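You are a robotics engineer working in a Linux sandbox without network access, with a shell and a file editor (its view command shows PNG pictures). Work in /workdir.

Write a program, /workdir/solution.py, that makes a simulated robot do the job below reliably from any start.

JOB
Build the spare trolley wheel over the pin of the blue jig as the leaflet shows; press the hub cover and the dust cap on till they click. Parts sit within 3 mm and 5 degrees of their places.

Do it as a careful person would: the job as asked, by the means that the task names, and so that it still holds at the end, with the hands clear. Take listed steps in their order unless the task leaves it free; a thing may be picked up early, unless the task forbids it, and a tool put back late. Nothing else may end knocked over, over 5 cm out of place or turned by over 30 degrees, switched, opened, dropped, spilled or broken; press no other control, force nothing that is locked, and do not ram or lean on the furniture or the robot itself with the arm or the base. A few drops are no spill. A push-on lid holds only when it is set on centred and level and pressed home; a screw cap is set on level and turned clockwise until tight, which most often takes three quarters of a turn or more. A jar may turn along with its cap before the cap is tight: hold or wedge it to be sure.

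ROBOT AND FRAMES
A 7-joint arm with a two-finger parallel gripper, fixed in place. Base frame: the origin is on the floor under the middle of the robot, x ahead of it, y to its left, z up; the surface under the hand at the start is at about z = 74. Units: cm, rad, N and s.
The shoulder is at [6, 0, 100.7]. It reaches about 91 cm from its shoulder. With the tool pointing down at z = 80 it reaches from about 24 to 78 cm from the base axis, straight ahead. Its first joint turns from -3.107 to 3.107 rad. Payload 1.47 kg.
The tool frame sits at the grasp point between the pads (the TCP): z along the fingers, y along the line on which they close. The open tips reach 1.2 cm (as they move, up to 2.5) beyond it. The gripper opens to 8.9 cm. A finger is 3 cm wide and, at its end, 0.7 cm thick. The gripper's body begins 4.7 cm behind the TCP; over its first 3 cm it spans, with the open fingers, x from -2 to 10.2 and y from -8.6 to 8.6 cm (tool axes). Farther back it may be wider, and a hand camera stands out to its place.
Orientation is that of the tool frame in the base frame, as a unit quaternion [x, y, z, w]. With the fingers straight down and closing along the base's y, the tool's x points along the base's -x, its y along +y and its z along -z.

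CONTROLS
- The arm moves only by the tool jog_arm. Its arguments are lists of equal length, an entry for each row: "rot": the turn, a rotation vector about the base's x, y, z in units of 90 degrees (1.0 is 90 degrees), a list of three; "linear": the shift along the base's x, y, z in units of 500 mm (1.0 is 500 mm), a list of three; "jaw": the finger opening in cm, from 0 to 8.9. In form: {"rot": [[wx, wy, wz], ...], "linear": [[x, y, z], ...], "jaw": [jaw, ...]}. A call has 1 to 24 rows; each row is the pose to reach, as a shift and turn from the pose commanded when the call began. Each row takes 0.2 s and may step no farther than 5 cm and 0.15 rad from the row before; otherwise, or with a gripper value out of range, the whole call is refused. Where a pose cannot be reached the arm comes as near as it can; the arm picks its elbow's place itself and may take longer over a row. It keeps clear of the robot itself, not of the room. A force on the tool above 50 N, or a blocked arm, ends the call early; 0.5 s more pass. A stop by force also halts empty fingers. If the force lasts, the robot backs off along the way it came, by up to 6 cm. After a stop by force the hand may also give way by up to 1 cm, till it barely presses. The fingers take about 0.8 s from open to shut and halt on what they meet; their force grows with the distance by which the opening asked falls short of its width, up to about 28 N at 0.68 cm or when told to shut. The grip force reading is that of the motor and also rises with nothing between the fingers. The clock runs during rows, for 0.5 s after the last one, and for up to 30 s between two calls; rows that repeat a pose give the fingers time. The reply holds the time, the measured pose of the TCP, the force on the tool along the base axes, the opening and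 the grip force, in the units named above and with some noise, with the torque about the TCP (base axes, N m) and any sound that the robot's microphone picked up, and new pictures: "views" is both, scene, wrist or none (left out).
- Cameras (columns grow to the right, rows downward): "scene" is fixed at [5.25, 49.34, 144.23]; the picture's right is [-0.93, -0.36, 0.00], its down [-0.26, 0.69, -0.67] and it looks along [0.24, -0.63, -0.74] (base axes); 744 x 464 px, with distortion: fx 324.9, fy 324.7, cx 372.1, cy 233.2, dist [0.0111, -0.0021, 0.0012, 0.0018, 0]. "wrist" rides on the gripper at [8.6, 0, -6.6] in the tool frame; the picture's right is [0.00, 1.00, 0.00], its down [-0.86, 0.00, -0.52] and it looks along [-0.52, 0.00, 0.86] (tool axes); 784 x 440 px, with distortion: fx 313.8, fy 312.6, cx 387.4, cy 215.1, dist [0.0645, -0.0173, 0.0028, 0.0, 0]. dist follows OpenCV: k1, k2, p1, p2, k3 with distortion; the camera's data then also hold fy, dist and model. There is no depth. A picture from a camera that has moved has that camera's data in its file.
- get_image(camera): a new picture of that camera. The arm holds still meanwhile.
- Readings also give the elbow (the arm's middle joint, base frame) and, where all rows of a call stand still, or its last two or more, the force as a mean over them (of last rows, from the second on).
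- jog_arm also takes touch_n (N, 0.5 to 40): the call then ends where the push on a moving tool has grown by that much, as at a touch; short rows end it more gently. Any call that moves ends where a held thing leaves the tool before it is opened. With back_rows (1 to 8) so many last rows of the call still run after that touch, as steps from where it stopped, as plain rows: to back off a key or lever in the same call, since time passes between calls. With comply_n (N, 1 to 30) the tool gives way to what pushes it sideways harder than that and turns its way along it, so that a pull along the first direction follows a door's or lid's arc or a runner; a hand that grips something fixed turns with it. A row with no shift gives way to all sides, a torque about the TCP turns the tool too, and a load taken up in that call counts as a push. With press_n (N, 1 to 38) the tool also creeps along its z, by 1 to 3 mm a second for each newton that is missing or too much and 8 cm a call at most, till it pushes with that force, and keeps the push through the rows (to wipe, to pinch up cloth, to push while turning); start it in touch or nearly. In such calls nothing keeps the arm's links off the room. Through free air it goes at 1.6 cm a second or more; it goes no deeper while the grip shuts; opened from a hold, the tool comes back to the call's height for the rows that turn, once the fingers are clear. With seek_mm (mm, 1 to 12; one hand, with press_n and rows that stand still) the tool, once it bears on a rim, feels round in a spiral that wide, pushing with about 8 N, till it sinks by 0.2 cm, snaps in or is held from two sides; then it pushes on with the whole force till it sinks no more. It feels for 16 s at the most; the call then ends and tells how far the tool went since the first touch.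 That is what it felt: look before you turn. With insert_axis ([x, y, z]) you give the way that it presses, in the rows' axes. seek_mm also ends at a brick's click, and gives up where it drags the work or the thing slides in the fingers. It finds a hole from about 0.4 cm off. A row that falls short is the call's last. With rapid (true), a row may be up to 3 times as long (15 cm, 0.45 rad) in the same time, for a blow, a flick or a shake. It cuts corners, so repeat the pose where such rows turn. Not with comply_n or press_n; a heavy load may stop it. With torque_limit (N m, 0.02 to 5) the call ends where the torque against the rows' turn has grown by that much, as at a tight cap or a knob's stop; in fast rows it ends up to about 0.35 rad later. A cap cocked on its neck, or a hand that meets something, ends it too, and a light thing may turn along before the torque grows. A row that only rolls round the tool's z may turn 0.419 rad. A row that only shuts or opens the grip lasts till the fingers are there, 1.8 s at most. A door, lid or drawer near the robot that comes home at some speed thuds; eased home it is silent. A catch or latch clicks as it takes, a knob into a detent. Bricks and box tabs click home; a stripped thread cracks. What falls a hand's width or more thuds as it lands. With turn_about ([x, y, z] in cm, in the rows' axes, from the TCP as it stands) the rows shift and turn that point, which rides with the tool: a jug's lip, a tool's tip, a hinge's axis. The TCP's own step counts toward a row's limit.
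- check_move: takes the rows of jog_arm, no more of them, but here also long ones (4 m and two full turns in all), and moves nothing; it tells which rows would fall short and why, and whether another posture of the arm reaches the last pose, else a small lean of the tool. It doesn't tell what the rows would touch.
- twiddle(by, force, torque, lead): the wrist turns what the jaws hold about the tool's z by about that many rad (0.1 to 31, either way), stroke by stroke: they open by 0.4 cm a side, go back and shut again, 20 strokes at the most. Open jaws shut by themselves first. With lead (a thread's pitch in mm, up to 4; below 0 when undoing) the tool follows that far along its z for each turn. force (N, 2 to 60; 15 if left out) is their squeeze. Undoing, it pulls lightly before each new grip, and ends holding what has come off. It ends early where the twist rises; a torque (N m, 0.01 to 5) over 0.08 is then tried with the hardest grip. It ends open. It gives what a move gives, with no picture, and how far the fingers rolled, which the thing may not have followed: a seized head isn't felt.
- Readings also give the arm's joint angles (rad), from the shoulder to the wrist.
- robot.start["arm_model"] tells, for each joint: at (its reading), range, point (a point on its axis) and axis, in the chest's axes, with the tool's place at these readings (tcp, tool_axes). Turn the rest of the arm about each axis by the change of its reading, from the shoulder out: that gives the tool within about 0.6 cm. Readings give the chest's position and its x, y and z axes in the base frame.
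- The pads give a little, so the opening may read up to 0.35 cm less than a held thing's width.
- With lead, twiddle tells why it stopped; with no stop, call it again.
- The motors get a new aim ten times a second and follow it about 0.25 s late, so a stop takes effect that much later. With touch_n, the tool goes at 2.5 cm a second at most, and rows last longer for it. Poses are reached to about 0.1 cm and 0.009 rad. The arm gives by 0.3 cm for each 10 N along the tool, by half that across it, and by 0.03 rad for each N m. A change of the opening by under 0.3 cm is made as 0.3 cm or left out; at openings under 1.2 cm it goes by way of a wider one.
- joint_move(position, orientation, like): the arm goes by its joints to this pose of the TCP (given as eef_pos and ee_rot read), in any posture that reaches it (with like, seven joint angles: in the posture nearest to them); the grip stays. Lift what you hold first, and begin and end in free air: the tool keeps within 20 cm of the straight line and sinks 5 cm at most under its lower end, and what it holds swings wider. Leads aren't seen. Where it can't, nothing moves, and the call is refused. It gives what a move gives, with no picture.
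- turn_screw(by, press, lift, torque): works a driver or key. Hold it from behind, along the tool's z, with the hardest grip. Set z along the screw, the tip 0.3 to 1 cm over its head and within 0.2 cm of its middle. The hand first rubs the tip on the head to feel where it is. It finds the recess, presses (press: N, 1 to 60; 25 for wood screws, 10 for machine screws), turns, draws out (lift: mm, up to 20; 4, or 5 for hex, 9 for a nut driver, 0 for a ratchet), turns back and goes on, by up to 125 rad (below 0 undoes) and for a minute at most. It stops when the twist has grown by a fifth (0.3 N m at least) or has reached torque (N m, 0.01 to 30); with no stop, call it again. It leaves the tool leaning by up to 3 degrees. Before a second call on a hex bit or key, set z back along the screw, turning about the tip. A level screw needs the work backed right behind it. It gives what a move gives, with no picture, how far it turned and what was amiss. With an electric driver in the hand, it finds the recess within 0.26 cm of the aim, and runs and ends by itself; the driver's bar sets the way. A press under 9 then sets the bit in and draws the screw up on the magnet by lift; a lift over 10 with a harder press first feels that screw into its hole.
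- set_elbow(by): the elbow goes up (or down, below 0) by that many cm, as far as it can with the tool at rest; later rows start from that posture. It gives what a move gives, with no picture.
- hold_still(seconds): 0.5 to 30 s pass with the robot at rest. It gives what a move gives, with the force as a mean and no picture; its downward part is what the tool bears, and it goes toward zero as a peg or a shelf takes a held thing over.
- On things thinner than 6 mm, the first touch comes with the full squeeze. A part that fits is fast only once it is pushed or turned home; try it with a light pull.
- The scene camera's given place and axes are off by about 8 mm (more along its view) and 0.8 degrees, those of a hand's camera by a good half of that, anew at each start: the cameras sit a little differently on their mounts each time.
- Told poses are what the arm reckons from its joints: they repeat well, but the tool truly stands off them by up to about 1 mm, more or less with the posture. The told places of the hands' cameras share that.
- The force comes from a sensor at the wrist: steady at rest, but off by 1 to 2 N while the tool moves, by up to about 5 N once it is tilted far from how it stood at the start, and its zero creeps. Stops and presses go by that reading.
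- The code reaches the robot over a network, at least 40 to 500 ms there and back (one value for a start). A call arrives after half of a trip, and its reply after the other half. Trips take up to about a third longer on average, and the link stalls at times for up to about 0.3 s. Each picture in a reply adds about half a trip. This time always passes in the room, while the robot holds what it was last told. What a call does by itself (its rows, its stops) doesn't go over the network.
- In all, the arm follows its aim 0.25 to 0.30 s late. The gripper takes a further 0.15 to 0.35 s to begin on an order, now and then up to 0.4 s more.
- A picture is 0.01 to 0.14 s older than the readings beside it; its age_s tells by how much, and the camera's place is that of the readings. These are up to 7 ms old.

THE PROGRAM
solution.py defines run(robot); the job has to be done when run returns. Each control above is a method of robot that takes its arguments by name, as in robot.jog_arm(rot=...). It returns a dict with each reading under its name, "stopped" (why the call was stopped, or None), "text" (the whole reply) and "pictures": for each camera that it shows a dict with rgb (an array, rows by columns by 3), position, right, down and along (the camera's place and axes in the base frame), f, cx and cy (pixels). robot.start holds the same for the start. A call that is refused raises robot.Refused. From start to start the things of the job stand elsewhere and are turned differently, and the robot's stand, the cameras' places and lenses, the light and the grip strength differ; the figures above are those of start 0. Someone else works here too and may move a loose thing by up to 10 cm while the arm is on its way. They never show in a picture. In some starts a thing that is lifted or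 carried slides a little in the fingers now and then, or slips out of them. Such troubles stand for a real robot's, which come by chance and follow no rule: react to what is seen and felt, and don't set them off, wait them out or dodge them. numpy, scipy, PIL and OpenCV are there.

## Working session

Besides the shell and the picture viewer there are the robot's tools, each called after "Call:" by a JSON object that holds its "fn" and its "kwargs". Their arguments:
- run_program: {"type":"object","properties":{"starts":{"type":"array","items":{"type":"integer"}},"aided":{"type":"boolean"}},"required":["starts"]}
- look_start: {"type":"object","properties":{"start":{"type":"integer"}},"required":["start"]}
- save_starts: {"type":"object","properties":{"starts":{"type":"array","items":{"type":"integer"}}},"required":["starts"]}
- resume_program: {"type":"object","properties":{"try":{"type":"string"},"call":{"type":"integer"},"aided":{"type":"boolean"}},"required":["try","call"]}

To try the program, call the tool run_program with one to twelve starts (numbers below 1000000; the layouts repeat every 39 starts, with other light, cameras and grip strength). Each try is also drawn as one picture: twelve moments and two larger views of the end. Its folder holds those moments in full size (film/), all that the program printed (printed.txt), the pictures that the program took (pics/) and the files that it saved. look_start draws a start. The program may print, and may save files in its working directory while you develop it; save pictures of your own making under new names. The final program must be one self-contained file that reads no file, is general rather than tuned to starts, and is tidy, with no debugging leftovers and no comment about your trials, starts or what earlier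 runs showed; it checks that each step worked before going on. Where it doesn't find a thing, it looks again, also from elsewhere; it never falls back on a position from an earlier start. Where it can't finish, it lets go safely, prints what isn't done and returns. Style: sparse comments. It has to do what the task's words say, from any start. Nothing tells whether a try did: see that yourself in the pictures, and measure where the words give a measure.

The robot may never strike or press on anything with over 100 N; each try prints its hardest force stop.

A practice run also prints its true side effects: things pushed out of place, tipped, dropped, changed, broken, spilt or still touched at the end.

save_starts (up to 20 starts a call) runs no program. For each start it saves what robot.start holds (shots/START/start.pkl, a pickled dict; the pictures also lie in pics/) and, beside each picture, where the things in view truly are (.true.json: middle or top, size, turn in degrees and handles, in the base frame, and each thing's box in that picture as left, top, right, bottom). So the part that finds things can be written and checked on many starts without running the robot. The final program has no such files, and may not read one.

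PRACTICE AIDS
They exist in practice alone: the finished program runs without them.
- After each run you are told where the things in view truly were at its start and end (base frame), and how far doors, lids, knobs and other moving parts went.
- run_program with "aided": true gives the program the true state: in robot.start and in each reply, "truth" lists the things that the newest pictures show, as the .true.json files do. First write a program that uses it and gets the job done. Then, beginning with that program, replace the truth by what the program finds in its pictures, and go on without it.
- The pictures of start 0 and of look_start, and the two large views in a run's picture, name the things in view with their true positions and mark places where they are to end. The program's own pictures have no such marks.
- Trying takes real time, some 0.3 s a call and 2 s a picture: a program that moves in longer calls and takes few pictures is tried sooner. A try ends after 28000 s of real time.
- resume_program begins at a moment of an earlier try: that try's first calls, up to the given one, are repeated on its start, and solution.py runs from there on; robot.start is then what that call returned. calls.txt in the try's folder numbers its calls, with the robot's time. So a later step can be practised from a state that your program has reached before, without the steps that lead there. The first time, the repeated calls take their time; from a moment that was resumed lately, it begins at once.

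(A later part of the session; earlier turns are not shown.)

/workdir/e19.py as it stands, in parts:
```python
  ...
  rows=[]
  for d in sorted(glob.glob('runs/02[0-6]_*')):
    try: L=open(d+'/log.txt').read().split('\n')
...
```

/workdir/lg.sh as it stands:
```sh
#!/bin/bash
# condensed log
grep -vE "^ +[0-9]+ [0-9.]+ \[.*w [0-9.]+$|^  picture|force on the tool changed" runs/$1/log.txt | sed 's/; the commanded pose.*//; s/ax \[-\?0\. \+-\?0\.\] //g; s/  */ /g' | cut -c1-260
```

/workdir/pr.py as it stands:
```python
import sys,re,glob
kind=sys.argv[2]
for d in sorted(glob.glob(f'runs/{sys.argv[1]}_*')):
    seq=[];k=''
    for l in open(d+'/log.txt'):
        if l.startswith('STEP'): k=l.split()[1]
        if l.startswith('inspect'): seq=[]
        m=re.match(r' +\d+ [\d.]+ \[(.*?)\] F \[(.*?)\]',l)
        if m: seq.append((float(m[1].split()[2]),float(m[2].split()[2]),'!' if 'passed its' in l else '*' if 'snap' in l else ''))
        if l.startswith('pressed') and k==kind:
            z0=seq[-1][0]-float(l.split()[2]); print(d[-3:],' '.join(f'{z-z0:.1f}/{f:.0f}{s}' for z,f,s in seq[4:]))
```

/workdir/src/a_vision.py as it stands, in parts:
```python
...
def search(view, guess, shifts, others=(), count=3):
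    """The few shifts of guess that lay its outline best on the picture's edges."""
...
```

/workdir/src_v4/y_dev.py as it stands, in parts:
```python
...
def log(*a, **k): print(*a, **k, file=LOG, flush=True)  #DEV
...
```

Call:
{"fn": "run_program", "kwargs": {"starts": [210,211,212,213,214,215,216,217,218,219,220,221], "aided": true}}

```text
start 210: the program ran to its end; ended at 528 s after 321 calls; force stops 0; side effects: none; picture: runs/028_start210/film.png
truly, at the start (base frame, cm): axle sleeve middle [66.7, 8.6, 77.7], turned -85.0 degrees; ball bearing middle [60.3, 16.0, 74.5], turned 144.0 degrees; spacer tube middle [70.1, 23.3, 75.3], turned 158.0 degrees; hub dish middle [57.2, 46.4, 75.5], turned 40.0 degrees; wheel tyre middle [39.0, 27.0, 75.2], turned -29.0 degrees; ball bearing middle [68.7, -3.0, 74.5], turned 165.0 degrees; hub cover middle [46.6, 9.5, 75.3], turned -163.0 degrees; dust cap middle [57.6, 0.5, 74.6], turned -96.0 degrees; cable carton middle [44.5, -5.8, 74.8], turned -93.0 degrees; flat brown box left back ear middle [47.0, -13.8, 74.1], turned to 0.0 degrees (shut 90.0, open 0.0); flat brown box left lid wing middle [56.0, -14.9, 74.1], turned to 0.0 degrees (shut 90.0, open 0.0); flat brown box left side middle [37.8, -13.8, 74.1], turned to 0.0 degrees (shut 90.0, open 0.0); ink carton middle [31.0, -5.6, 74.9], turned -86.0 degrees; flat brown box back wall middle [47.0, -26.0, 74.1], turned to -0.0 degrees (shut 90.0, open 0.0); flat brown box left front ear middle [28.6, -13.8, 74.1], turned to -0.0 degrees (shut 90.0, open 0.0); flat brown box lid middle [55.7, -26.0, 74.1], turned to -0.0 degrees (shut 90.0, open 0.0)
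truly, at the end (base frame, cm): axle sleeve middle [55.5, 26.0, 77.7], turned -65.0 degrees; wheel tyre middle [55.5, 26.0, 77.1], turned -41.0 degrees; hub cover middle [55.5, 26.0, 78.5], turned -149.0 degrees; dust cap middle [55.5, 26.0, 79.6], turned -69.0 degrees; peg block middle [66.7, 8.6, 75.3], turned -85.0 degrees; wheel leaflet middle [86.3, 28.0, 87.3], turned -88.0 degrees; retaining ring middle [55.2, 58.0, 74.6], turned 90.0 degrees; thumb nut middle [62.2, 58.2, 74.8], turned 90.0 degrees; retaining ring middle [48.0, 58.3, 74.6], turned 90.0 degrees; cable carton middle [44.5, -5.8, 74.8], turned -93.0 degrees
truly, parts that move: flat brown box left back ear turns from 90 (shut) to 0 (open) degrees: 0 at the start, 0 to 0 on the way, 0 at the end; flat brown box left lid wing turns from 90 (shut) to 0 (open) degrees: 0 at the start, 0 to 0 on the way, 0 at the end; flat brown box left side turns from 90 (shut) to 0 (open) degrees: 0 at the start, 0 to 0 on the way, 0 at the end; flat brown box back wall turns from 90 (shut) to 0 (open) degrees: -0 at the start, -0 to -0 on the way, -0 at the end; flat brown box left front ear turns from 90 (shut) to 0 (open) degrees: -0 at the start, -0 to -0 on the way, -0 at the end; flat brown box lid turns from 90 (shut) to 0 (open) degrees: -0 at the start, -0 to -0 on the way, -0 at the end; flat brown box lid flap turns from 90 (shut) to 0 (open) degrees: 0 at the start, 0 to 0 on the way, 0 at the end
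The wheel is built.

start 211: the program ran to its end; ended at 632 s after 358 calls; force stops 0; side effects: none; picture: runs/028_start211/film.png
truly, at the start (base frame, cm): axle sleeve middle [68.6, 10.9, 77.7], turned -104.0 degrees; ball bearing middle [59.2, 2.0, 74.5], turned -139.0 degrees; spacer tube middle [52.6, 13.6, 75.3], turned 18.0 degrees; hub dish middle [67.9, 35.9, 75.5], turned -179.0 degrees; wheel tyre middle [53.8, 38.5, 75.2], turned -78.0 degrees; ball bearing middle [68.7, 23.5, 74.5], turned -58.0 degrees; hub cover middle [40.2, 15.6, 75.3], turned -117.0 degrees; dust cap middle [77.1, -0.2, 74.6], turned 108.0 degrees; retaining ring middle [48.0, 58.3, 74.6], turned 90.0 degrees; retaining ring middle [47.5, 65.5, 74.6], turned 90.0 degrees; retaining ring middle [55.2, 58.0, 74.6], turned 90.0 degrees; retaining ring middle [54.8, 65.3, 74.6], turned 90.0 degrees; thumb nut middle [62.2, 58.2, 74.8], turned 90.0 degrees
truly, at the end (base frame, cm): axle sleeve middle [55.5, 26.0, 77.7], turned -83.0 degrees; ball bearing middle [55.4, 26.0, 79.4], turned -99.0 degrees; wheel tyre middle [55.4, 25.9, 77.1], turned -92.0 degrees; hub cover middle [55.4, 26.0, 78.5], turned -115.0 degrees; dust cap middle [55.4, 26.0, 79.6], turned 134.0 degrees; peg block middle [68.6, 10.9, 75.3], turned -104.0 degrees; wheel leaflet middle [86.8, 26.4, 87.3], turned -89.0 degrees; retaining ring middle [55.2, 58.0, 74.6], turned 90.0 degrees; thumb nut middle [62.2, 58.2, 74.8], turned 90.0 degrees; retaining ring middle [48.0, 58.3, 74.6], turned 90.0 degrees; cable carton middle [44.5, -5.8, 74.8], turned -93.0 degrees; thumb nut middle [69.0, 57.8, 74.8], turned 90.0 degrees
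truly, parts that move: flat brown box left lid wing turns from 90 (shut) to 0 (open) degrees: 0 at the start, 0 to 0 on the way, 0 at the end; flat brown box left back ear turns from 90 (shut) to 0 (open) degrees: 0 at the start, 0 to 0 on the way, 0 at the end; flat brown box left side turns from 90 (shut) to 0 (open) degrees: 0 at the start, 0 to 0 on the way, 0 at the end; flat brown box lid flap turns from 90 (shut) to 0 (open) degrees: 0 at the start, 0 to 0 on the way, 0 at the end; flat brown box lid turns from 90 (shut) to 0 (open) degrees: -0 at the start, -0 to -0 on the way, -0 at the end; flat brown box left front ear turns from 90 (shut) to 0 (open) degrees: -0 at the start, -0 to -0 on the way, -0 at the end; flat brown box back wall turns from 90 (shut) to 0 (open) degrees: -0 at the start, -0 to -0 on the way, -0 at the end
The wheel is built.

start 212: the program ran to its end; ended at 523 s after 324 calls; force stops 0; side effects: none; picture: runs/028_start212/film.png
truly, at the start (base frame, cm): axle sleeve middle [76.7, -1.7, 77.7], turned -109.0 degrees; ball bearing middle [53.4, 9.3, 74.5], turned 140.0 degrees; spacer tube middle [78.1, -11.1, 75.3], turned -63.0 degrees; hub dish middle [70.5, 22.9, 75.5], turned 57.0 degrees; wheel tyre middle [49.4, 25.5, 75.2], turned 48.0 degrees; ball bearing middle [67.0, -9.9, 74.5], turned -77.0 degrees; hub cover middle [49.6, -6.8, 75.3], turned -162.0 degrees; dust cap middle [68.0, 6.8, 74.6], turned 136.0 degrees; ink carton middle [36.0, -25.6, 74.9], turned -86.0 degrees; flat brown box left front ear middle [33.6, -33.8, 74.1], turned to -0.0 degrees (shut 90.0, open 0.0); flat brown box left side middle [42.8, -33.8, 74.1], turned to 0.0 degrees (shut 90.0, open 0.0); flat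 brown box inner wall middle [28.0, -46.0, 74.1], turned to -0.0 degrees (shut 90.0, open 0.0); flat brown box wall top middle [30.8, -46.0, 74.1], turned to -0.0 degrees (shut 90.0, open 0.0); flat brown box front wall middle [33.7, -46.0, 74.1], turned to -0.0 degrees (shut 90.0, open 0.0); cable carton middle [49.5, -25.8, 74.8], turned -93.0 degrees; flat brown box middle [42.8, -46.0, 74.1], turned -90.0 degrees
truly, at the end (base frame, cm): axle sleeve middle [60.5, 6.0, 77.7], turned -102.0 degrees; wheel tyre middle [60.4, 6.0, 77.1], turned 25.0 degrees; hub cover middle [60.4, 6.0, 78.5], turned -146.0 degrees; dust cap middle [60.4, 6.0, 79.6], turned 90.0 degrees; peg block middle [76.7, -1.7, 75.3], turned -109.0 degrees; wheel leaflet middle [91.4, 6.0, 87.3], turned -90.0 degrees; retaining ring middle [60.2, 38.0, 74.6], turned 90.0 degrees; thumb nut middle [67.2, 38.2, 74.8], turned 90.0 degrees; retaining ring middle [53.0, 38.3, 74.6], turned 90.0 degrees; cable carton middle [49.5, -25.8, 74.8], turned -93.0 degrees; thumb nut middle [74.0, 37.8, 74.8], turned 90.0 degrees
truly, parts that move: flat brown box left front ear turns from 90 (shut) to 0 (open) degrees: -0 at the start, -0 to -0 on the way, -0 at the end; flat brown box left side turns from 90 (shut) to 0 (open) degrees: 0 at the start, 0 to 0 on the way, 0 at the end; flat brown box inner wall turns from 90 (shut) to 0 (open) degrees: -0 at the start, -0 to -0 on the way, -0 at the end; flat brown box wall top turns from 90 (shut) to 0 (open) degrees: -0 at the start, -0 to -0 on the way, -0 at the end; flat brown box front wall turns from 90 (shut) to 0 (open) degrees: -0 at the start, -0 to -0 on the way, -0 at the end; flat brown box left back ear turns from 90 (shut) to 0 (open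) degrees: 0 at the start, 0 to 0 on the way, 0 at the end; flat brown box left lid wing turns from 90 (shut) to 0 (open) degrees: 0 at the start, 0 to 0 on the way, 0 at the end; flat brown box lid flap turns from 90 (shut) to 0 (open) degrees: 0 at the start, 0 to 0 on the way, 0 at the end
The wheel is built.

start 213: the program ran to its end; ended at 527 s after 303 calls; force stops 0; side effects: none; picture: runs/028_start213/film.png
truly, at the start (base frame, cm): axle sleeve middle [68.9, 10.1, 77.7], turned -58.0 degrees; ball bearing middle [56.9, -0.9, 74.5], turned 13.0 degrees; spacer tube middle [55.3, 30.7, 75.3], turned 51.0 degrees; hub dish middle [57.4, 42.0, 75.5], turned 57.0 degrees; wheel tyre middle [39.6, 35.8, 75.2], turned 141.0 degrees; ball bearing middle [35.2, 19.4, 74.5], turned -76.0 degrees; hub cover middle [52.9, 11.0, 75.3], turned -148.0 degrees; dust cap middle [67.3, 21.8, 74.6], turned 153.0 degrees; peg block middle [68.9, 10.1, 75.3], turned -58.0 degrees; cable carton middle [44.5, -10.8, 74.8], turned -93.0 degrees; ink carton middle [31.0, -10.6, 74.9], turned -86.0 degrees; retaining ring middle [48.0, 53.3, 74.6], turned 90.0 degrees
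truly, at the end (base frame, cm): axle sleeve middle [55.5, 21.0, 77.7], turned -45.0 degrees; ball bearing middle [55.4, 21.0, 79.4], turned 58.0 degrees; wheel tyre middle [55.4, 21.0, 77.1], turned 119.0 degrees; hub cover middle [55.4, 21.0, 78.5], turned -135.0 degrees; dust cap middle [55.4, 21.0, 79.6], turned 156.0 degrees; peg block middle [68.9, 10.1, 75.3], turned -58.0 degrees; wheel leaflet middle [87.0, 20.4, 87.3], turned -89.0 degrees; retaining ring middle [55.2, 53.0, 74.6], turned 90.0 degrees; thumb nut middle [62.2, 53.2, 74.8], turned 90.0 degrees; retaining ring middle [48.0, 53.3, 74.6], turned 90.0 degrees; cable carton middle [44.5, -10.8, 74.8], turned -93.0 degrees; thumb nut middle [69.0, 52.8, 74.8], turned 90.0 degrees
truly, parts that move: flat brown box left back ear turns from 90 (shut) to 0 (open) degrees: 0 at the start, 0 to 0 on the way, 0 at the end; flat brown box left lid wing turns from 90 (shut) to 0 (open) degrees: 0 at the start, 0 to 0 on the way, 0 at the end; flat brown box left side turns from 90 (shut) to 0 (open) degrees: 0 at the start, 0 to 0 on the way, 0 at the end; flat brown box lid flap turns from 90 (shut) to 0 (open) degrees: 0 at the start, 0 to 0 on the way, 0 at the end; flat brown box left front ear turns from 90 (shut) to 0 (open) degrees: -0 at the start, -0 to -0 on the way, -0 at the end; flat brown box lid turns from 90 (shut) to 0 (open) degrees: -0 at the start, -0 to -0 on the way, -0 at the end; flat brown box back wall turns from 90 (shut) to 0 (open) degrees: -0 at the start, -0 to -0 on the way, -0 at the end
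The wheel is built.

start 214: the program ran to its end; ended at 1037 s after 533 calls; force stops 5, the hardest at 71 N; side effects: none; picture: runs/028_start214/film.png
truly, at the start (base frame, cm): axle sleeve middle [76.5, 8.2, 77.7], turned -96.0 degrees; ball bearing middle [77.9, 44.6, 74.5], turned 11.0 degrees; spacer tube middle [70.5, 20.5, 75.3], turned 19.0 degrees; hub dish middle [72.0, 34.1, 75.5], turned 81.0 degrees; wheel tyre middle [47.6, 42.2, 75.2], turned -12.0 degrees; ball bearing middle [59.3, 19.0, 74.5], turned -125.0 degrees; hub cover middle [53.0, 4.0, 75.3], turned 134.0 degrees; dust cap middle [66.0, 2.9, 74.6], turned 165.0 degrees
truly, at the end (base frame, cm): axle sleeve middle [65.4, 21.0, 77.7], turned -68.0 degrees; ball bearing middle [65.4, 21.0, 79.3], turned 22.0 degrees; wheel tyre middle [65.3, 21.1, 77.1], turned -38.0 degrees; hub cover middle [65.4, 21.0, 78.5], turned 154.0 degrees; dust cap middle [65.4, 21.0, 79.6], turned -172.0 degrees; peg block middle [76.5, 8.2, 75.3], turned -96.0 degrees; wheel leaflet middle [95.7, 20.3, 87.3], turned -93.0 degrees; retaining ring middle [65.2, 53.0, 74.6], turned 90.0 degrees; thumb nut middle [72.2, 53.2, 74.8], turned 90.0 degrees; retaining ring middle [58.0, 53.3, 74.6], turned 90.0 degrees; cable carton middle [54.5, -10.8, 74.8], turned -93.0 degrees; thumb nut middle [79.0, 52.8, 74.8], turned 90.0 degrees
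truly, parts that move: flat brown box left back ear turns from 90 (shut) to 0 (open) degrees: 0 at the start, 0 to 0 on the way, 0 at the end; flat brown box left lid wing turns from 90 (shut) to 0 (open) degrees: 0 at the start, 0 to 0 on the way, 0 at the end; flat brown box left side turns from 90 (shut) to 0 (open) degrees: 0 at the start, 0 to 0 on the way, 0 at the end; flat brown box left front ear turns from 90 (shut) to 0 (open) degrees: -0 at the start, -0 to -0 on the way, -0 at the end; flat brown box lid flap turns from 90 (shut) to 0 (open) degrees: 0 at the start, 0 to 0 on the way, 0 at the end; flat brown box back wall turns from 90 (shut) to 0 (open) degrees: -0 at the start, -0 to -0 on the way, -0 at the end; flat brown box lid turns from 90 (shut) to 0 (open) degrees: -0 at the start, -0 to -0 on the way, -0 at the end
The wheel is built.

start 215: the program ran to its end; ended at 439 s after 258 calls; force stops 0; side effects: none; picture: runs/028_start215/film.png
truly, at the start (base frame, cm): axle sleeve middle [62.6, -51.7, 77.7], turned -171.0 degrees; ball bearing middle [38.2, -48.5, 74.5], turned 122.0 degrees; spacer tube middle [57.6, -41.7, 75.3], turned -142.0 degrees; hub dish middle [71.8, -19.9, 75.5], turned -84.0 degrees; wheel tyre middle [50.9, -27.3, 75.2], turned -17.0 degrees; ball bearing middle [52.2, -45.6, 74.5], turned 162.0 degrees; hub cover middle [34.1, -35.5, 75.3], turned 42.0 degrees; dust cap middle [45.2, -61.7, 74.6], turned -114.0 degrees; ink carton middle [18.0, -40.0, 74.9], turned -131.0 degrees; flat brown box left front ear middle [10.4, -44.1, 74.1], turned to -0.0 degrees (shut 90.0, open 0.0); flat brown box left side middle [17.0, -50.7, 74.1], turned to 0.0 degrees (shut 90.0, open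 0.0); cable carton middle [27.4, -49.7, 74.8], turned -138.0 degrees; flat brown box inner wall middle [-2.1, -48.8, 74.1], turned to -0.0 degrees (shut 90.0, open 0.0); flat brown box wall top middle [-0.1, -50.8, 74.1], turned to -0.0 degrees (shut 90.0, open 0.0); flat brown box front wall middle [1.9, -52.8, 74.1], turned to -0.0 degrees (shut 90.0, open 0.0); flat brown box left back ear middle [23.4, -57.1, 74.1], turned to 0.0 degrees (shut 90.0, open 0.0)
truly, at the end (base frame, cm): axle sleeve middle [57.6, -35.0, 77.8], turned -162.0 degrees; wheel tyre middle [57.6, -35.0, 77.1], turned -23.0 degrees; hub cover middle [57.6, -35.0, 78.5], turned 60.0 degrees; dust cap middle [57.6, -35.0, 79.6], turned -90.0 degrees; peg block middle [62.6, -51.7, 75.3], turned -171.0 degrees; wheel leaflet middle [75.2, -60.6, 87.3], turned -136.0 degrees; retaining ring middle [80.0, -12.2, 74.6], turned 45.0 degrees; thumb nut middle [85.1, -17.0, 74.8], turned 45.0 degrees; retaining ring middle [75.2, -6.9, 74.6], turned 45.0 degrees; cable carton middle [27.4, -49.7, 74.8], turned -138.0 degrees; thumb nut middle [89.7, -22.1, 74.8], turned 45.0 degrees
truly, parts that move: flat brown box left front ear turns from 90 (shut) to 0 (open) degrees: -0 at the start, -0 to -0 on the way, -0 at the end; flat brown box left side turns from 90 (shut) to 0 (open) degrees: 0 at the start, 0 to 0 on the way, 0 at the end; flat brown box inner wall turns from 90 (shut) to 0 (open) degrees: -0 at the start, -0 to -0 on the way, -0 at the end; flat brown box wall top turns from 90 (shut) to 0 (open) degrees: -0 at the start, -0 to -0 on the way, -0 at the end; flat brown box front wall turns from 90 (shut) to 0 (open) degrees: -0 at the start, -0 to -0 on the way, -0 at the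 end; flat brown box left back ear turns from 90 (shut) to 0 (open) degrees: 0 at the start, 0 to 0 on the way, 0 at the end; flat brown box left lid wing turns from 90 (shut) to 0 (open) degrees: 0 at the start, 0 to 0 on the way, 0 at the end; flat brown box lid turns from 90 (shut) to 0 (open) degrees: -0 at the start, -0 to -0 on the way, -0 at the end
The wheel is built.

start 216: the program ran to its end; ended at 423 s after 266 calls; force stops 0; side effects: none; picture: runs/028_start216/film.png
truly, at the start (base frame, cm): axle sleeve middle [70.6, 21.6, 77.7], turned -97.0 degrees; ball bearing middle [62.7, 12.4, 74.5], turned 142.0 degrees; spacer tube middle [56.0, 1.8, 75.3], turned -87.0 degrees; hub dish middle [63.7, 34.8, 75.5], turned 107.0 degrees; wheel tyre middle [45.8, 39.1, 75.2], turned -115.0 degrees; ball bearing middle [63.6, 5.5, 74.5], turned -85.0 degrees; hub cover middle [43.8, 11.3, 75.3], turned 157.0 degrees; dust cap middle [47.3, 25.6, 74.6], turned 90.0 degrees; retaining ring middle [48.0, 53.3, 74.6], turned 90.0 degrees; retaining ring middle [47.5, 60.5, 74.6], turned 90.0 degrees; retaining ring middle [55.2, 53.0, 74.6], turned 90.0 degrees
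truly, at the end (base frame, cm): axle sleeve middle [55.5, 21.0, 77.8], turned -92.0 degrees; wheel tyre middle [55.4, 21.0, 77.1], turned -136.0 degrees; hub cover middle [55.4, 21.0, 78.5], turned 163.0 degrees; dust cap middle [55.4, 21.0, 79.6], turned 125.0 degrees; peg block middle [70.6, 21.6, 75.3], turned -97.0 degrees; wheel leaflet middle [86.5, 24.3, 87.3], turned -91.0 degrees; retaining ring middle [55.2, 53.0, 74.6], turned 90.0 degrees; thumb nut middle [62.2, 53.2, 74.8], turned 90.0 degrees; retaining ring middle [48.0, 53.3, 74.6], turned 90.0 degrees; cable carton middle [44.5, -10.8, 74.8], turned -93.0 degrees; thumb nut middle [69.0, 52.8, 74.8], turned 90.0 degrees
truly, parts that move: flat brown box left back ear turns from 90 (shut) to 0 (open) degrees: 0 at the start, 0 to 0 on the way, 0 at the end; flat brown box left lid wing turns from 90 (shut) to 0 (open) degrees: 0 at the start, 0 to 0 on the way, 0 at the end; flat brown box left side turns from 90 (shut) to 0 (open) degrees: 0 at the start, 0 to 0 on the way, 0 at the end; flat brown box left front ear turns from 90 (shut) to 0 (open) degrees: -0 at the start, -0 to -0 on the way, -0 at the end; flat brown box lid turns from 90 (shut) to 0 (open) degrees: -0 at the start, -0 to -0 on the way, -0 at the end; flat brown box lid flap turns from 90 (shut) to 0 (open) degrees: 0 at the start, 0 to 0 on the way, 0 at the end
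The wheel is built.

start 217: the program ran to its end; ended at 409 s after 260 calls; force stops 0; side effects: none; picture: runs/028_start217/film.png
truly, at the start (base frame, cm): axle sleeve middle [68.6, -8.5, 77.7], turned -104.0 degrees; ball bearing middle [62.4, 32.0, 74.5], turned -158.0 degrees; spacer tube middle [74.4, -20.9, 75.3], turned 154.0 degrees; hub dish middle [64.1, 19.0, 75.5], turned 82.0 degrees; wheel tyre middle [49.2, 28.2, 75.2], turned 90.0 degrees; ball bearing middle [58.7, -2.7, 74.5], turned -31.0 degrees; hub cover middle [52.7, -13.3, 75.3], turned 59.0 degrees; dust cap middle [49.2, 8.7, 74.6], turned -77.0 degrees; ink carton middle [36.0, -25.6, 74.9], turned -86.0 degrees; cable carton middle [49.5, -25.8, 74.8], turned -93.0 degrees; peg block middle [68.6, -8.5, 75.3], turned -104.0 degrees; flat brown box left side middle [42.8, -33.8, 74.1], turned to 0.0 degrees (shut 90.0, open 0.0); flat brown box left front ear middle [33.6, -33.8, 74.1], turned to -0.0 degrees (shut 90.0, open 0.0); flat brown box left back ear middle [52.0, -33.8, 74.1], turned to 0.0 degrees (shut 90.0, open 0.0)
truly, at the end (base frame, cm): axle sleeve middle [60.5, 6.1, 77.8], turned -92.0 degrees; ball bearing middle [60.4, 6.1, 79.4], turned -141.0 degrees; wheel tyre middle [60.4, 6.1, 77.1], turned 64.0 degrees; hub cover middle [60.4, 6.1, 78.5], turned 82.0 degrees; dust cap middle [60.4, 6.1, 79.6], turned -59.0 degrees; peg block middle [68.6, -8.5, 75.3], turned -104.0 degrees; wheel leaflet middle [91.4, 9.0, 87.3], turned -90.0 degrees; retaining ring middle [60.2, 38.0, 74.6], turned 90.0 degrees; thumb nut middle [67.2, 38.2, 74.8], turned 90.0 degrees; retaining ring middle [53.0, 38.3, 74.6], turned 90.0 degrees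; cable carton middle [49.5, -25.8, 74.8], turned -93.0 degrees; thumb nut middle [74.0, 37.8, 74.8], turned 90.0 degrees
truly, parts that move: flat brown box left side turns from 90 (shut) to 0 (open) degrees: 0 at the start, 0 to 0 on the way, 0 at the end; flat brown box left front ear turns from 90 (shut) to 0 (open) degrees: -0 at the start, -0 to -0 on the way, -0 at the end; flat brown box left back ear turns from 90 (shut) to 0 (open) degrees: 0 at the start, 0 to 0 on the way, 0 at the end; flat brown box left lid wing turns from 90 (shut) to 0 (open) degrees: 0 at the start, 0 to 0 on the way, 0 at the end; flat brown box lid flap turns from 90 (shut) to 0 (open) degrees: 0 at the start, 0 to 0 on the way, 0 at the end; flat brown box lid turns from 90 (shut) to 0 (open) degrees: -0 at the start, -0 to -0 on the way, -0 at the end; flat brown box back wall turns from 90 (shut) to 0 (open) degrees: -0 at the start, -0 to -0 on the way, -0 at the end
The wheel is built.

start 218: the program ran to its end; ended at 428 s after 278 calls; force stops 0; side effects: none; picture: runs/028_start218/film.png
truly, at the start (base frame, cm): axle sleeve middle [74.8, 4.0, 77.7], turned -60.0 degrees; ball bearing middle [55.9, 22.7, 74.5], turned 8.0 degrees; spacer tube middle [60.0, 13.4, 75.3], turned -158.0 degrees; hub dish middle [77.3, 39.0, 75.5], turned -115.0 degrees; wheel tyre middle [55.9, 40.8, 75.2], turned 106.0 degrees; ball bearing middle [71.5, 15.1, 74.5], turned 137.0 degrees; hub cover middle [51.9, 9.1, 75.3], turned 96.0 degrees; dust cap middle [73.8, 27.1, 74.6], turned 64.0 degrees
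truly, at the end (base frame, cm): axle sleeve middle [65.5, 21.0, 77.7], turned -35.0 degrees; wheel tyre middle [65.3, 21.0, 77.1], turned 85.0 degrees; ball bearing middle [65.4, 21.0, 79.3], turned -137.0 degrees; hub cover middle [65.4, 21.0, 78.5], turned 103.0 degrees; dust cap middle [65.4, 21.0, 79.6], turned 60.0 degrees; peg block middle [74.8, 4.0, 75.3], turned -60.0 degrees; wheel leaflet middle [96.5, 24.4, 87.3], turned -92.0 degrees; retaining ring middle [65.2, 53.0, 74.6], turned 90.0 degrees; thumb nut middle [72.2, 53.2, 74.8], turned 90.0 degrees; retaining ring middle [58.0, 53.3, 74.6], turned 90.0 degrees; cable carton middle [54.5, -10.8, 74.8], turned -93.0 degrees; thumb nut middle [79.0, 52.8, 74.8], turned 90.0 degrees
truly, parts that move: flat brown box left back ear turns from 90 (shut) to 0 (open) degrees: 0 at the start, 0 to 0 on the way, 0 at the end; flat brown box left lid wing turns from 90 (shut) to 0 (open) degrees: 0 at the start, 0 to 0 on the way, 0 at the end; flat brown box left side turns from 90 (shut) to 0 (open) degrees: 0 at the start, 0 to 0 on the way, 0 at the end; flat brown box left front ear turns from 90 (shut) to 0 (open) degrees: -0 at the start, -0 to -0 on the way, -0 at the end; flat brown box lid flap turns from 90 (shut) to 0 (open) degrees: 0 at the start, 0 to 0 on the way, 0 at the end; flat brown box lid turns from 90 (shut) to 0 (open) degrees: -0 at the start, -0 to -0 on the way, -0 at the end
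The wheel is built.

start 219: the program ran to its end; ended at 441 s after 258 calls; force stops 0; side effects: none; picture: runs/028_start219/film.png
truly, at the start (base frame, cm): axle sleeve middle [78.2, -0.4, 77.7], turned -60.0 degrees; ball bearing middle [75.6, 6.6, 74.5], turned 107.0 degrees; spacer tube middle [75.8, 22.4, 75.3], turned 121.0 degrees; hub dish middle [69.8, 31.9, 75.5], turned 64.0 degrees; wheel tyre middle [54.2, 32.1, 75.2], turned 179.0 degrees; ball bearing middle [72.9, 13.2, 74.5], turned 152.0 degrees; hub cover middle [58.7, 0.5, 75.3], turned -13.0 degrees; dust cap middle [67.8, -14.7, 74.6], turned -129.0 degrees; ink carton middle [41.0, -15.6, 74.9], turned -86.0 degrees; cable carton middle [54.5, -15.8, 74.8], turned -93.0 degrees; flat brown box left side middle [47.8, -23.8, 74.1], turned to 0.0 degrees (shut 90.0, open 0.0); flat brown box left front ear middle [38.6, -23.8, 74.1], turned to -0.0 degrees (shut 90.0, open 0.0); flat brown box left back ear middle [57.0, -23.8, 74.1], turned to 0.0 degrees (shut 90.0, open 0.0); flat brown box middle [47.8, -36.0, 74.1], turned -90.0 degrees; flat brown box front wall middle [38.7, -36.0, 74.1], turned to -0.0 degrees (shut 90.0, open 0.0); flat brown box wall top middle [35.8, -36.0, 74.1], turned to -0.0 degrees (shut 90.0, open 0.0)
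truly, at the end (base frame, cm): axle sleeve middle [65.5, 16.0, 77.7], turned -43.0 degrees; wheel tyre middle [65.5, 16.0, 77.1], turned 160.0 degrees; hub cover middle [65.5, 16.1, 78.5], turned 1.0 degrees; dust cap middle [65.5, 16.1, 79.6], turned -100.0 degrees; peg block middle [78.2, -0.4, 75.3], turned -60.0 degrees; wheel leaflet middle [96.0, 9.9, 87.3], turned -92.0 degrees; retaining ring middle [65.2, 48.0, 74.6], turned 90.0 degrees; thumb nut middle [72.2, 48.2, 74.8], turned 90.0 degrees; retaining ring middle [58.0, 48.3, 74.6], turned 90.0 degrees; cable carton middle [54.5, -15.8, 74.8], turned -93.0 degrees; thumb nut middle [79.0, 47.8, 74.8], turned 90.0 degrees
truly, parts that move: flat brown box left side turns from 90 (shut) to 0 (open) degrees: 0 at the start, 0 to 0 on the way, 0 at the end; flat brown box left front ear turns from 90 (shut) to 0 (open) degrees: -0 at the start, -0 to -0 on the way, -0 at the end; flat brown box left back ear turns from 90 (shut) to 0 (open) degrees: 0 at the start, 0 to 0 on the way, 0 at the end; flat brown box front wall turns from 90 (shut) to 0 (open) degrees: -0 at the start, -0 to -0 on the way, -0 at the end; flat brown box wall top turns from 90 (shut) to 0 (open) degrees: -0 at the start, -0 to -0 on the way, -0 at the end; flat brown box left lid wing turns from 90 (shut) to 0 (open) degrees: 0 at the start, 0 to 0 on the way, 0 at the end; flat brown box lid turns from 90 (shut) to 0 (open) degrees: -0 at the start, -0 to -0 on the way, -0 at the end; flat brown box lid flap turns from 90 (shut) to 0 (open) degrees: 0 at the start, 0 to 0 on the way, 0 at the end
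The wheel is built.

start 220: the program ran to its end; ended at 413 s after 267 calls; force stops 0; side effects: none; picture: runs/028_start220/film.png
truly, at the start (base frame, cm): axle sleeve middle [68.7, -5.3, 77.7], turned -70.0 degrees; ball bearing middle [51.0, 6.8, 74.5], turned -81.0 degrees; spacer tube middle [44.7, 2.8, 75.3], turned 171.0 degrees; hub dish middle [57.6, 27.2, 75.5], turned 42.0 degrees; wheel tyre middle [39.0, 23.9, 75.2], turned 18.0 degrees; ball bearing middle [56.8, -14.1, 74.5], turned -60.0 degrees; hub cover middle [55.6, -4.7, 75.3], turned 173.0 degrees; dust cap middle [40.9, 10.5, 74.6], turned 53.0 degrees; retaining ring middle [48.0, 43.3, 74.6], turned 90.0 degrees; retaining ring middle [47.5, 50.5, 74.6], turned 90.0 degrees; retaining ring middle [55.2, 43.0, 74.6], turned 90.0 degrees; retaining ring middle [54.8, 50.3, 74.6], turned 90.0 degrees
truly, at the end (base frame, cm): axle sleeve middle [55.5, 11.0, 77.8], turned -50.0 degrees; wheel tyre middle [55.5, 11.0, 77.1], turned -7.0 degrees; hub cover middle [55.5, 11.0, 78.5], turned -177.0 degrees; dust cap middle [55.5, 11.0, 79.6], turned 48.0 degrees; peg block middle [68.7, -5.3, 75.3], turned -70.0 degrees; wheel leaflet middle [86.2, 14.7, 87.3], turned -93.0 degrees; retaining ring middle [55.2, 43.0, 74.6], turned 90.0 degrees; thumb nut middle [62.2, 43.2, 74.8], turned 90.0 degrees; retaining ring middle [48.0, 43.3, 74.6], turned 90.0 degrees; cable carton middle [44.5, -20.8, 74.8], turned -93.0 degrees; thumb nut middle [69.0, 42.8, 74.8], turned 90.0 degrees
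truly, parts that move: flat brown box left back ear turns from 90 (shut) to 0 (open) degrees: 0 at the start, 0 to 0 on the way, 0 at the end; flat brown box left lid wing turns from 90 (shut) to 0 (open) degrees: 0 at the start, 0 to 0 on the way, 0 at the end; flat brown box left side turns from 90 (shut) to 0 (open) degrees: 0 at the start, 0 to 0 on the way, 0 at the end; flat brown box left front ear turns from 90 (shut) to 0 (open) degrees: -0 at the start, -0 to -0 on the way, -0 at the end; flat brown box lid flap turns from 90 (shut) to 0 (open) degrees: 0 at the start, 0 to 0 on the way, 0 at the end; flat brown box lid turns from 90 (shut) to 0 (open) degrees: -0 at the start, -0 to -0 on the way, -0 at the end; flat brown box back wall turns from 90 (shut) to 0 (open) degrees: -0 at the start, -0 to -0 on the way, -0 at the end
The wheel is built.

start 221: the program ran to its end; ended at 482 s after 279 calls; force stops 0; side effects: none; picture: runs/028_start221/film.png
truly, at the start (base frame, cm): axle sleeve middle [59.0, -3.1, 77.7], turned -97.0 degrees; ball bearing middle [68.9, 15.3, 74.5], turned -1.0 degrees; spacer tube middle [63.1, 12.3, 75.3], turned -137.0 degrees; hub dish middle [59.2, 30.3, 75.5], turned -86.0 degrees; wheel tyre middle [36.3, 25.0, 75.2], turned -142.0 degrees; ball bearing middle [76.6, 35.5, 74.5], turned -20.0 degrees; hub cover middle [46.6, 7.1, 75.3], turned -97.0 degrees; dust cap middle [59.9, -14.4, 74.6], turned -9.0 degrees; retaining ring middle [48.0, 43.3, 74.6], turned 90.0 degrees; retaining ring middle [55.2, 43.0, 74.6], turned 90.0 degrees; retaining ring middle [47.5, 50.5, 74.6], turned 90.0 degrees; retaining ring middle [54.8, 50.3, 74.6], turned 90.0 degrees; thumb nut middle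 [62.2, 43.2, 74.8], turned 90.0 degrees; retaining ring middle [62.0, 50.4, 74.6], turned 90.0 degrees; thumb nut middle [69.0, 42.8, 74.8], turned 90.0 degrees; steel ball middle [69.5, 50.3, 75.9], turned 90.0 degrees
truly, at the end (base frame, cm): axle sleeve middle [55.5, 11.0, 77.8], turned -69.0 degrees; wheel tyre middle [55.5, 11.0, 77.1], turned -169.0 degrees; hub cover middle [55.5, 11.0, 78.5], turned -75.0 degrees; dust cap middle [55.5, 11.0, 79.6], turned 19.0 degrees; peg block middle [59.0, -3.1, 75.3], turned -97.0 degrees; wheel leaflet middle [85.2, 10.3, 87.3], turned -89.0 degrees; retaining ring middle [55.2, 43.0, 74.6], turned 90.0 degrees; thumb nut middle [62.2, 43.2, 74.8], turned 90.0 degrees; retaining ring middle [48.0, 43.3, 74.6], turned 90.0 degrees; cable carton middle [44.5, -20.8, 74.8], turned -93.0 degrees; thumb nut middle [69.0, 42.8, 74.8], turned 90.0 degrees
truly, parts that move: flat brown box left back ear turns from 90 (shut) to 0 (open) degrees: 0 at the start, 0 to 0 on the way, 0 at the end; flat brown box left lid wing turns from 90 (shut) to 0 (open) degrees: 0 at the start, 0 to 0 on the way, 0 at the end; flat brown box left side turns from 90 (shut) to 0 (open) degrees: 0 at the start, 0 to 0 on the way, 0 at the end; flat brown box lid turns from 90 (shut) to 0 (open) degrees: -0 at the start, -0 to -0 on the way, -0 at the end; flat brown box back wall turns from 90 (shut) to 0 (open) degrees: -0 at the start, -0 to -0 on the way, -0 at the end; flat brown box left front ear turns from 90 (shut) to 0 (open) degrees: -0 at the start, -0 to -0 on the way, -0 at the end; flat brown box lid flap turns from 90 (shut) to 0 (open) degrees: 0 at the start, 0 to 0 on the way, 0 at the end
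The wheel is built.
```

```bash
cd /workdir && python ev2.py 028 | sed 's/bear:turn /t/g' | cut -c1-900; python pr.py 028 bearing | cut -c1-300; grep -h -A0 "lowered" runs/028_*/log.txt | wc -l
```

```text
tart210 T528.2 spac:hover0.01 | spac:try1 | t4.91@253 | t4.92@255 | t4.9@257 >> ok
tart211 T631.7 bear:hover0.02 | bear:try1 | t4.89@244 | t4.9@246 | cap:try1 | cap:try3 | cap:try5 >> ok
tart212 T523.4 spac:room cap@136 | dish:hover0.02 | dish:try1 >> ok
tart213 T526.6 spac:room cover@116 | t4.89@237 | t4.91@239 | t4.88@241 >> ok
tart214 T1036.5 t4.95@63 | t4.94@65 | t4.95@67 | t4.99@228 | t4.98@230 | t4.96@232 | cap:SLIP [63.24 15.19 83. ]@271 | cap:try1 | cap:hover0.32 | cap:try2 | cap:pressed False 3.49 | cap:STOP@351 | cap:pressed False 3.53 | cap:STOP@413 | cap:STOP@429 | cap:STOP@442 | cap:STOP@445 | cap:pressed False 3.62 | cap:insp m0.18 | cap:pressed False 3.42 | cap:insp m0.22 | cap:pressed False 3.43 | cap:try4 >> ok
tart215 T439.1 t4.95@65 | spac:room tyre@98 | spac:thud | t4.91@218 >> ok
tart216 T423.4 t4.91@61 | t4.92@63 | dish:room cap@123 | t4.89@219 | t4.83@221 | t4.89@223 >> ok
tart217 T408.8 spac:hover0.33 | spac:slid[ 0. 0. -0.1] tip1 m0.35 | bear:hover0.36 | t4.89@194 | t4.88@196 | t4.98@198 | t4.93@200 | t4.93@202 | t4.9@204 >> ok
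tart218 T427.8 dish:room bearing@130 | t4.96@223 | t4.97@225 | t4.95@227 | t4.94@229 >> ok
tart219 T441.2 slee:hover0.37 | t4.74@61 | dish:room bearing@124 | t4.95@215 | t4.94@217 >> ok
tart220 T412.9 t4.88@66 | t4.9@68 | tyre:slid[-0. -0. -0.2] tip1 m0.61 | t4.92@201 | t4.93@203 | t4.91@205 | t4.9@207 >> ok
tart221 T481.7 spac:room cover@99 | t4.78@223 >> ok
210 4.2/5 4.2/8 4.0/9 4.0/11 4.0/13 4.0/18 4.0/18 3.9/20 3.8/21 3.6/22 3.5/22 3.4/22 3.2/22 3.0/22 3.0/22 2.8/22 2.7/22 2.5/22 2.4/22 2.3/22 2.1/22 1.9/22 1.8/22 1.7/22 1.5/22 1.3/22 1.1/22 1.0/21 0.9/21 0.7/22 0.5/22 0.4/22 0.2/22 0.0/22
210 4.5/5 4.5/8 4.5/10 4.5/14 4.5/17 4.4/19 4.4/21 4.4/24 4.4/25 4.3/27 4.2/27 4.0/27 3.9/27 3.8/27 3.7/29
211 4.2/5 4.2/8 4.2/10 4.1/13 4.0/12 3.9/13 3.7/12 3.6/12 3.5/12 3.4/12 3.3/13 3.2/13 3.0/13 2.9/12 2.8/12 2.6/12 2.3/12 2.1/12 1.8/12 1.6/11 1.4/12 1.2/12 1.0/12 0.7/12 0.5/12 0.2/12 0.0/13
211 4.5/5 4.5/8 4.5/12 4.5/13 4.5/16 4.5/19 4.5/21 4.2/21 4.2/24 4.2/27 4.2/27 3.8/25 3.8/29 3.7/30
212 4.5/5 4.5/7 4.5/10 4.5/14 4.4/17 4.4/20 4.4/21 4.4/23 4.4/26 4.2/25 4.0/25 3.7/25 3.5/25 3.3/25 3.1/25 2.9/25 2.7/25 2.5/25 2.2/25 2.1/25 1.9/25 1.5/25 1.4/25 1.2/25 1.0/25 0.8/25 0.6/25 0.4/25 0.2/25 0.0/27
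212 4.3/3 4.3/5 4.2/7 4.2/9 4.2/11 4.1/14 4.1/14 3.9/14 3.8/14 3.7/15
213 1.5/5 1.5/8 1.4/11 1.3/13 1.3/14 1.2/14 1.1/14 0.9/14 0.7/14 0.6/14 0.4/14 0.2/14 0.1/14
213 4.5/5 4.4/7 4.4/9 4.4/12 4.3/13 4.3/15 4.3/17 4.3/20 4.3/21 4.2/24 4.1/24 3.8/23 3.7/25
214 2.8/4 2.8/6 2.8/8 2.8/11 2.8/13 2.7/16 2.7/19 2.7/21 2.6/21 2.4/21 2.2/21 2.0/21 1.8/21 1.6/21 1.5/22 1.3/21 1.1/21 1.0/21 0.8/21 0.7/21 0.4/21 0.2/22 0.1/22
214 4.5/4 4.5/7 4.4/10 4.4/10 4.3/13 4.3/15 4.3/16 4.3/19 4.3/20 4.1/21 4.0/21 3.9/21 3.7/23
217 4.5/5 4.5/8 4.2/7 4.2/11 4.1/12 4.0/12 3.8/13 3.7/14
218 0.8/-0 0.6/3 0.3/0 -0.0/1 -0.0/5
218 3.7/4
220 4.4/5 4.4/8 4.3/11 4.3/13 4.3/16 4.2/18 4.1/19 4.1/21 3.9/22 3.8/21 3.7/22
221 4.4/4 4.3/6 4.3/7 4.3/10 4.3/11 4.2/13 4.1/13 3.9/15 3.8/14 3.7/15
193
```

```bash
cd /workdir && python - <<'EOF'
import glob,re
for d in sorted(glob.glob('runs/028_*')):
    k='';o=[]
    for l in open(d+'/log.txt'):
        if l.startswith('STEP'): k=l.split()[1]; o.append('|') if k=='bearing' else 0
        if k=='bearing':
            if l.startswith('NOTE turn'): o.append('t')
            if l.startswith('lowered'): o.append(l.split()[-1])
            if l.startswith('inspect'): o.append('i'+re.search(r'level (\S+)',l)[1]+'/'+re.search(r"\], (\d+),",l)[1])
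    print(d[-3:],*o)
EOF
```

```text
210 | 4.23 i4.15/0 i-0.02/0 | t t t 4.53 i4.47/1 i3.72/0
211 | | 4.15 i4.13/0 i-0.01/0 | t t 4.5 i4.5/0 i3.81/1
212 | 4.45 i4.32/0 i0.0/0 | 4.61 i4.24/7 i3.67/0
213 | 1.43 i1.55/0 i0.04/0 | t t t 4.56 i4.44/3 i3.78/1
214 | t t t 2.71 i2.64/1 i0.03/0 | t t t 4.62 i4.56/3 i3.86/1
215 | t -0.02 i-0.17/0 | t 4.56 i3.64/0
216 | t t -0.02 i-0.03/0 | t t t 4.53 i3.63/0
217 | -0.03 i-0.05/0 | t t t t t t 4.58 i4.2/8 i3.75/1
218 | 1.09 i0.99/0 i-0.14/0 | t t t t 4.55 i4.35/7 i3.71/0
219 | t 0.01 i0.13/0 | t t 4.63 i3.75/0
220 | t t -0.04 i-0.11/0 | t t t t 4.56 i4.38/0 i3.7/1
221 | -0.02 i-0.0/0 | t 4.47 i4.42/3 i3.68/1
```

```bash
cd /workdir && sed -i "s/runs\/02\[0-6\]_\*/runs\/028_*/" e19.py && python e19.py; ./lg.sh 028_start214 | sed -n '/STEP cap 0/,$p' | cut -c1-200 | head -120
```

```text
10.0 028_start210 4.23 4.2 0 
11.0 028_start214 2.71 2.7 1 
13.0 028_start215 -0.02 0.0 0 
15.0 028_start220 -0.04 0.0 0 
16.0 028_start216 -0.02 0.0 0 
16.0 028_start219 0.01 0.0 0 
17.0 028_start217 -0.03 0.0 0 
19.0 028_start221 -0.02 0.0 0 
20.0 028_start211 4.15 4.2 0 
20.0 028_start212 4.45 4.4 0 
20.0 028_start213 1.43 1.4 0 
20.0 028_start218 1.09 1.1 0 

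10.0 028_start210 4.53 4.5 1 5.0
10.0 028_start212 4.61 4.2 7 84.0
13.0 028_start215 4.56 3.6 0 91.0
13.0 028_start217 4.58 4.3 8 137.0
13.0 028_start221 4.47 4.4 3 49.0
14.0 028_start218 4.55 4.3 7 117.0
14.0 028_start219 4.63 3.6 0 210.0
14.0 028_start220 4.56 4.3 0 172.0
15.0 028_start213 4.56 4.4 3 194.0
15.0 028_start216 4.53 3.6 0 150.0
17.0 028_start211 4.5 4.5 0 16.0
20.0 028_start214 4.62 4.4 3 228.0

STEP cap 0
close 0.71 cap [66.03 2.95 74.01] m 0.76
hover cap [65.98 2.92 74.04] ax [ 0. -0.] m 0.76 lean -0.00 ('TRUE', ([66.0, 2.9, 74.6], 0, 165.0))
 271 482.7 [63.23 15.18 85.44] F [-0.3 -1. -0.5] w 2.17 stopped in row 5: the held thing left the tool
NOTE SLIP [63.24 15.19 83. ]
STEP cap 1
dropped cap [60.49 8.93 72.87] ax [-14. 9.3] m 0.56 [60.33 9.03 73.5 ] 17 ('TRUE', ([60.3, 9.1, 74.6], 180, -43.0))
hover cap [60.52 9.29 72.86] ax [-14.2 8.9] m 0.32 lean 0.24 ('TRUE', ([60.3, 9.1, 74.6], 180, -43.0))
STEP cap 2
loose spacer [58. -8.] 0.21; spacer [79. 5.] 0.21; bearing [72. 53.] 0.21; cap [60. 10.] 0.66;
close 0.61 cap [60.29 9.13 74.04] m 0.56
hover cap [60.28 9.05 74.07] m 0.44 lean -0.00 ('TRUE', ([60.3, 9.1, 74.6], 180, -43.0))
sight cap [62.04 19.95 82.94] ax [ 0. -0.1] m 0.00 | cap [62.07 19.95 83.02] ax [0.3 0.1] m 0.38 [62.07 19.96 83.68] ('TRUE', ([62.1, 19.9, 83.5], 180, -79.0))
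lowered to 5.24
inspect cap [65.55 21.05 80.07] ax [-0.4 -0.3] m 0.61 level 4.87 ('TRUE', ([65.5, 21.0, 80.5], 179, -79.0))
pressed False 3.49 [-7.97 -3.59 41.1 ]
 337 630.3 [65.18 20.87 83.83] F [ 0.1 -0.5 0.1] w 2.42 stopped in row 4: the held thing left the tool
inspect cap [65.52 21.09 80.07] ax [-0.2 0. ] m 0.62 level 4.87 ('TRUE', ([65.5, 21.1, 80.5], 180, -77.0))
 351 656.1 [65.51 21.45 82.81] F [-1.3 -2.2 1.9] w 2.45 stopped in row 6: the force on the tool passed its limit at 50 N (the readings are from after the stop)
pressed False 3.53 [-7.75 -6.31 41.6 ]
 369 695.5 [64.9 21.04 84.32] F [-0.4 -0.6 -0.4] w 2.34 stopped in row 4: the held thing left the tool
inspect cap [65.5 21.08 79.11] ax [-1. 0.1] m 0.33 level 3.91 ('TRUE', ([65.4, 21.3, 80.8], 170, -62.0))
 385 726.5 [65.41 21.24 83.06] F [-0.7 -0.8 0.9] w 2.45 stopped in row 2: the held thing left the tool
 390 738.9 [65.62 21.35 83.04] F [-5.6 -1.85 22.99] w 2.48 stopped in row 7: the held thing left the tool
 400 761.5 [65.61 21.19 82.65] F [-1.8 -1.7 3.4] w 2.42 stopped in row 2: the held thing left the tool
 413 789.8 [65.68 21.18 82.35] F [-4.5 -2.6 8.7] w 3.36 stopped in row 4: the force on the tool passed its limit at 50 N (the readings are from after the stop)
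 414 791.8 [65.65 21.17 82.64] F [-0.6 -0.8 1.9] w 2.34 stopped in row 5: the held thing left the tool
 429 826.0 [65.8 21.25 82.56] F [-4.8 -2.4 8.8] w 2.59 stopped in row 4: the force on the tool passed its limit at 52 N (the readings are from after the stop)
 442 860.5 [65.88 21.28 82.63] F [-1.8 -1.2 4.1] w 2.24 stopped in row 4: the force on the tool passed its limit at 51 N (the readings are from after the stop)
 445 867.8 [65.66 21.22 82.66] F [-1.2 -1.1 4.7] w 2.34 stopped in row 6: the force on the tool passed its limit at 71 N (the readings are from after the stop)
pressed False 3.62 [-0.9 -0.44 8.13]
inspect cap [65.49 21.09 79.28] ax [0.3 0.4] m 0.18 level 4.08 ('TRUE', ([60.9, 32.2, 74.6], 0, 109.0))
pressed False 3.42 [-8.51 -5.36 41.19]
 468 914.5 [64.76 20.88 83.93] F [ 0. -0.5 -0.1] w 2.45 stopped in row 4: the held thing left the tool
inspect cap [65.51 21.08 78.65] ax [-0.2 -0.3] m 0.22 level 3.45 ('TRUE', ([60.9, 32.2, 74.6], 0, 109.0))
pressed False 3.43 [-9.16 -4.05 41.4 ]
 490 958.1 [64.92 20.87 84.03] F [-0.3 -0.8 -0.2] w 2.45 stopped in row 4: the held thing left the tool
STEP cap 4
loose spacer [58. -8.] 0.21; spacer [79. 5.] 0.21; bearing [72. 53.] 0.21; cap [61. 32.] 0.84;
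close 0.81 cap [60.97 32.16 74.02] ax [ 0. -0.] m 0.79
hover cap [60.94 32.22 74.04] ax [ 0. -0.] m 0.68 lean -0.00 ('TRUE', ([60.9, 32.2, 74.6], 0, 109.0))
sight cap [62.14 19.86 82.93] ax [-0.2 -0.1] m 0.00 | cap [62.14 19.85 82.96] ax [0.1 0.2] m 0.69 [62.14 19.85 83.62] ('TRUE', ([62.1, 19.8, 83.6], 0, -171.0))
lowered to 4.6
inspect cap [65.48 21.07 79.16] ax [-0.2 -0. ] m 0.83 level 3.96 ('TRUE', ([65.4, 21.0, 79.7], 0, -172.0))
 528 1029.0 [65.52 21.08 82.75] F [-4.68 -3.59 17.87] w 2.48 heard: snap
pressed True 3.74 [-4.68 -3.59 17.87]
inspect cap [65.46 21.06 79.04] ax [-0.3 -0. ] m 0.84 level 3.84 ('TRUE', ([65.4, 21.0, 79.6], 0, -172.0))
```

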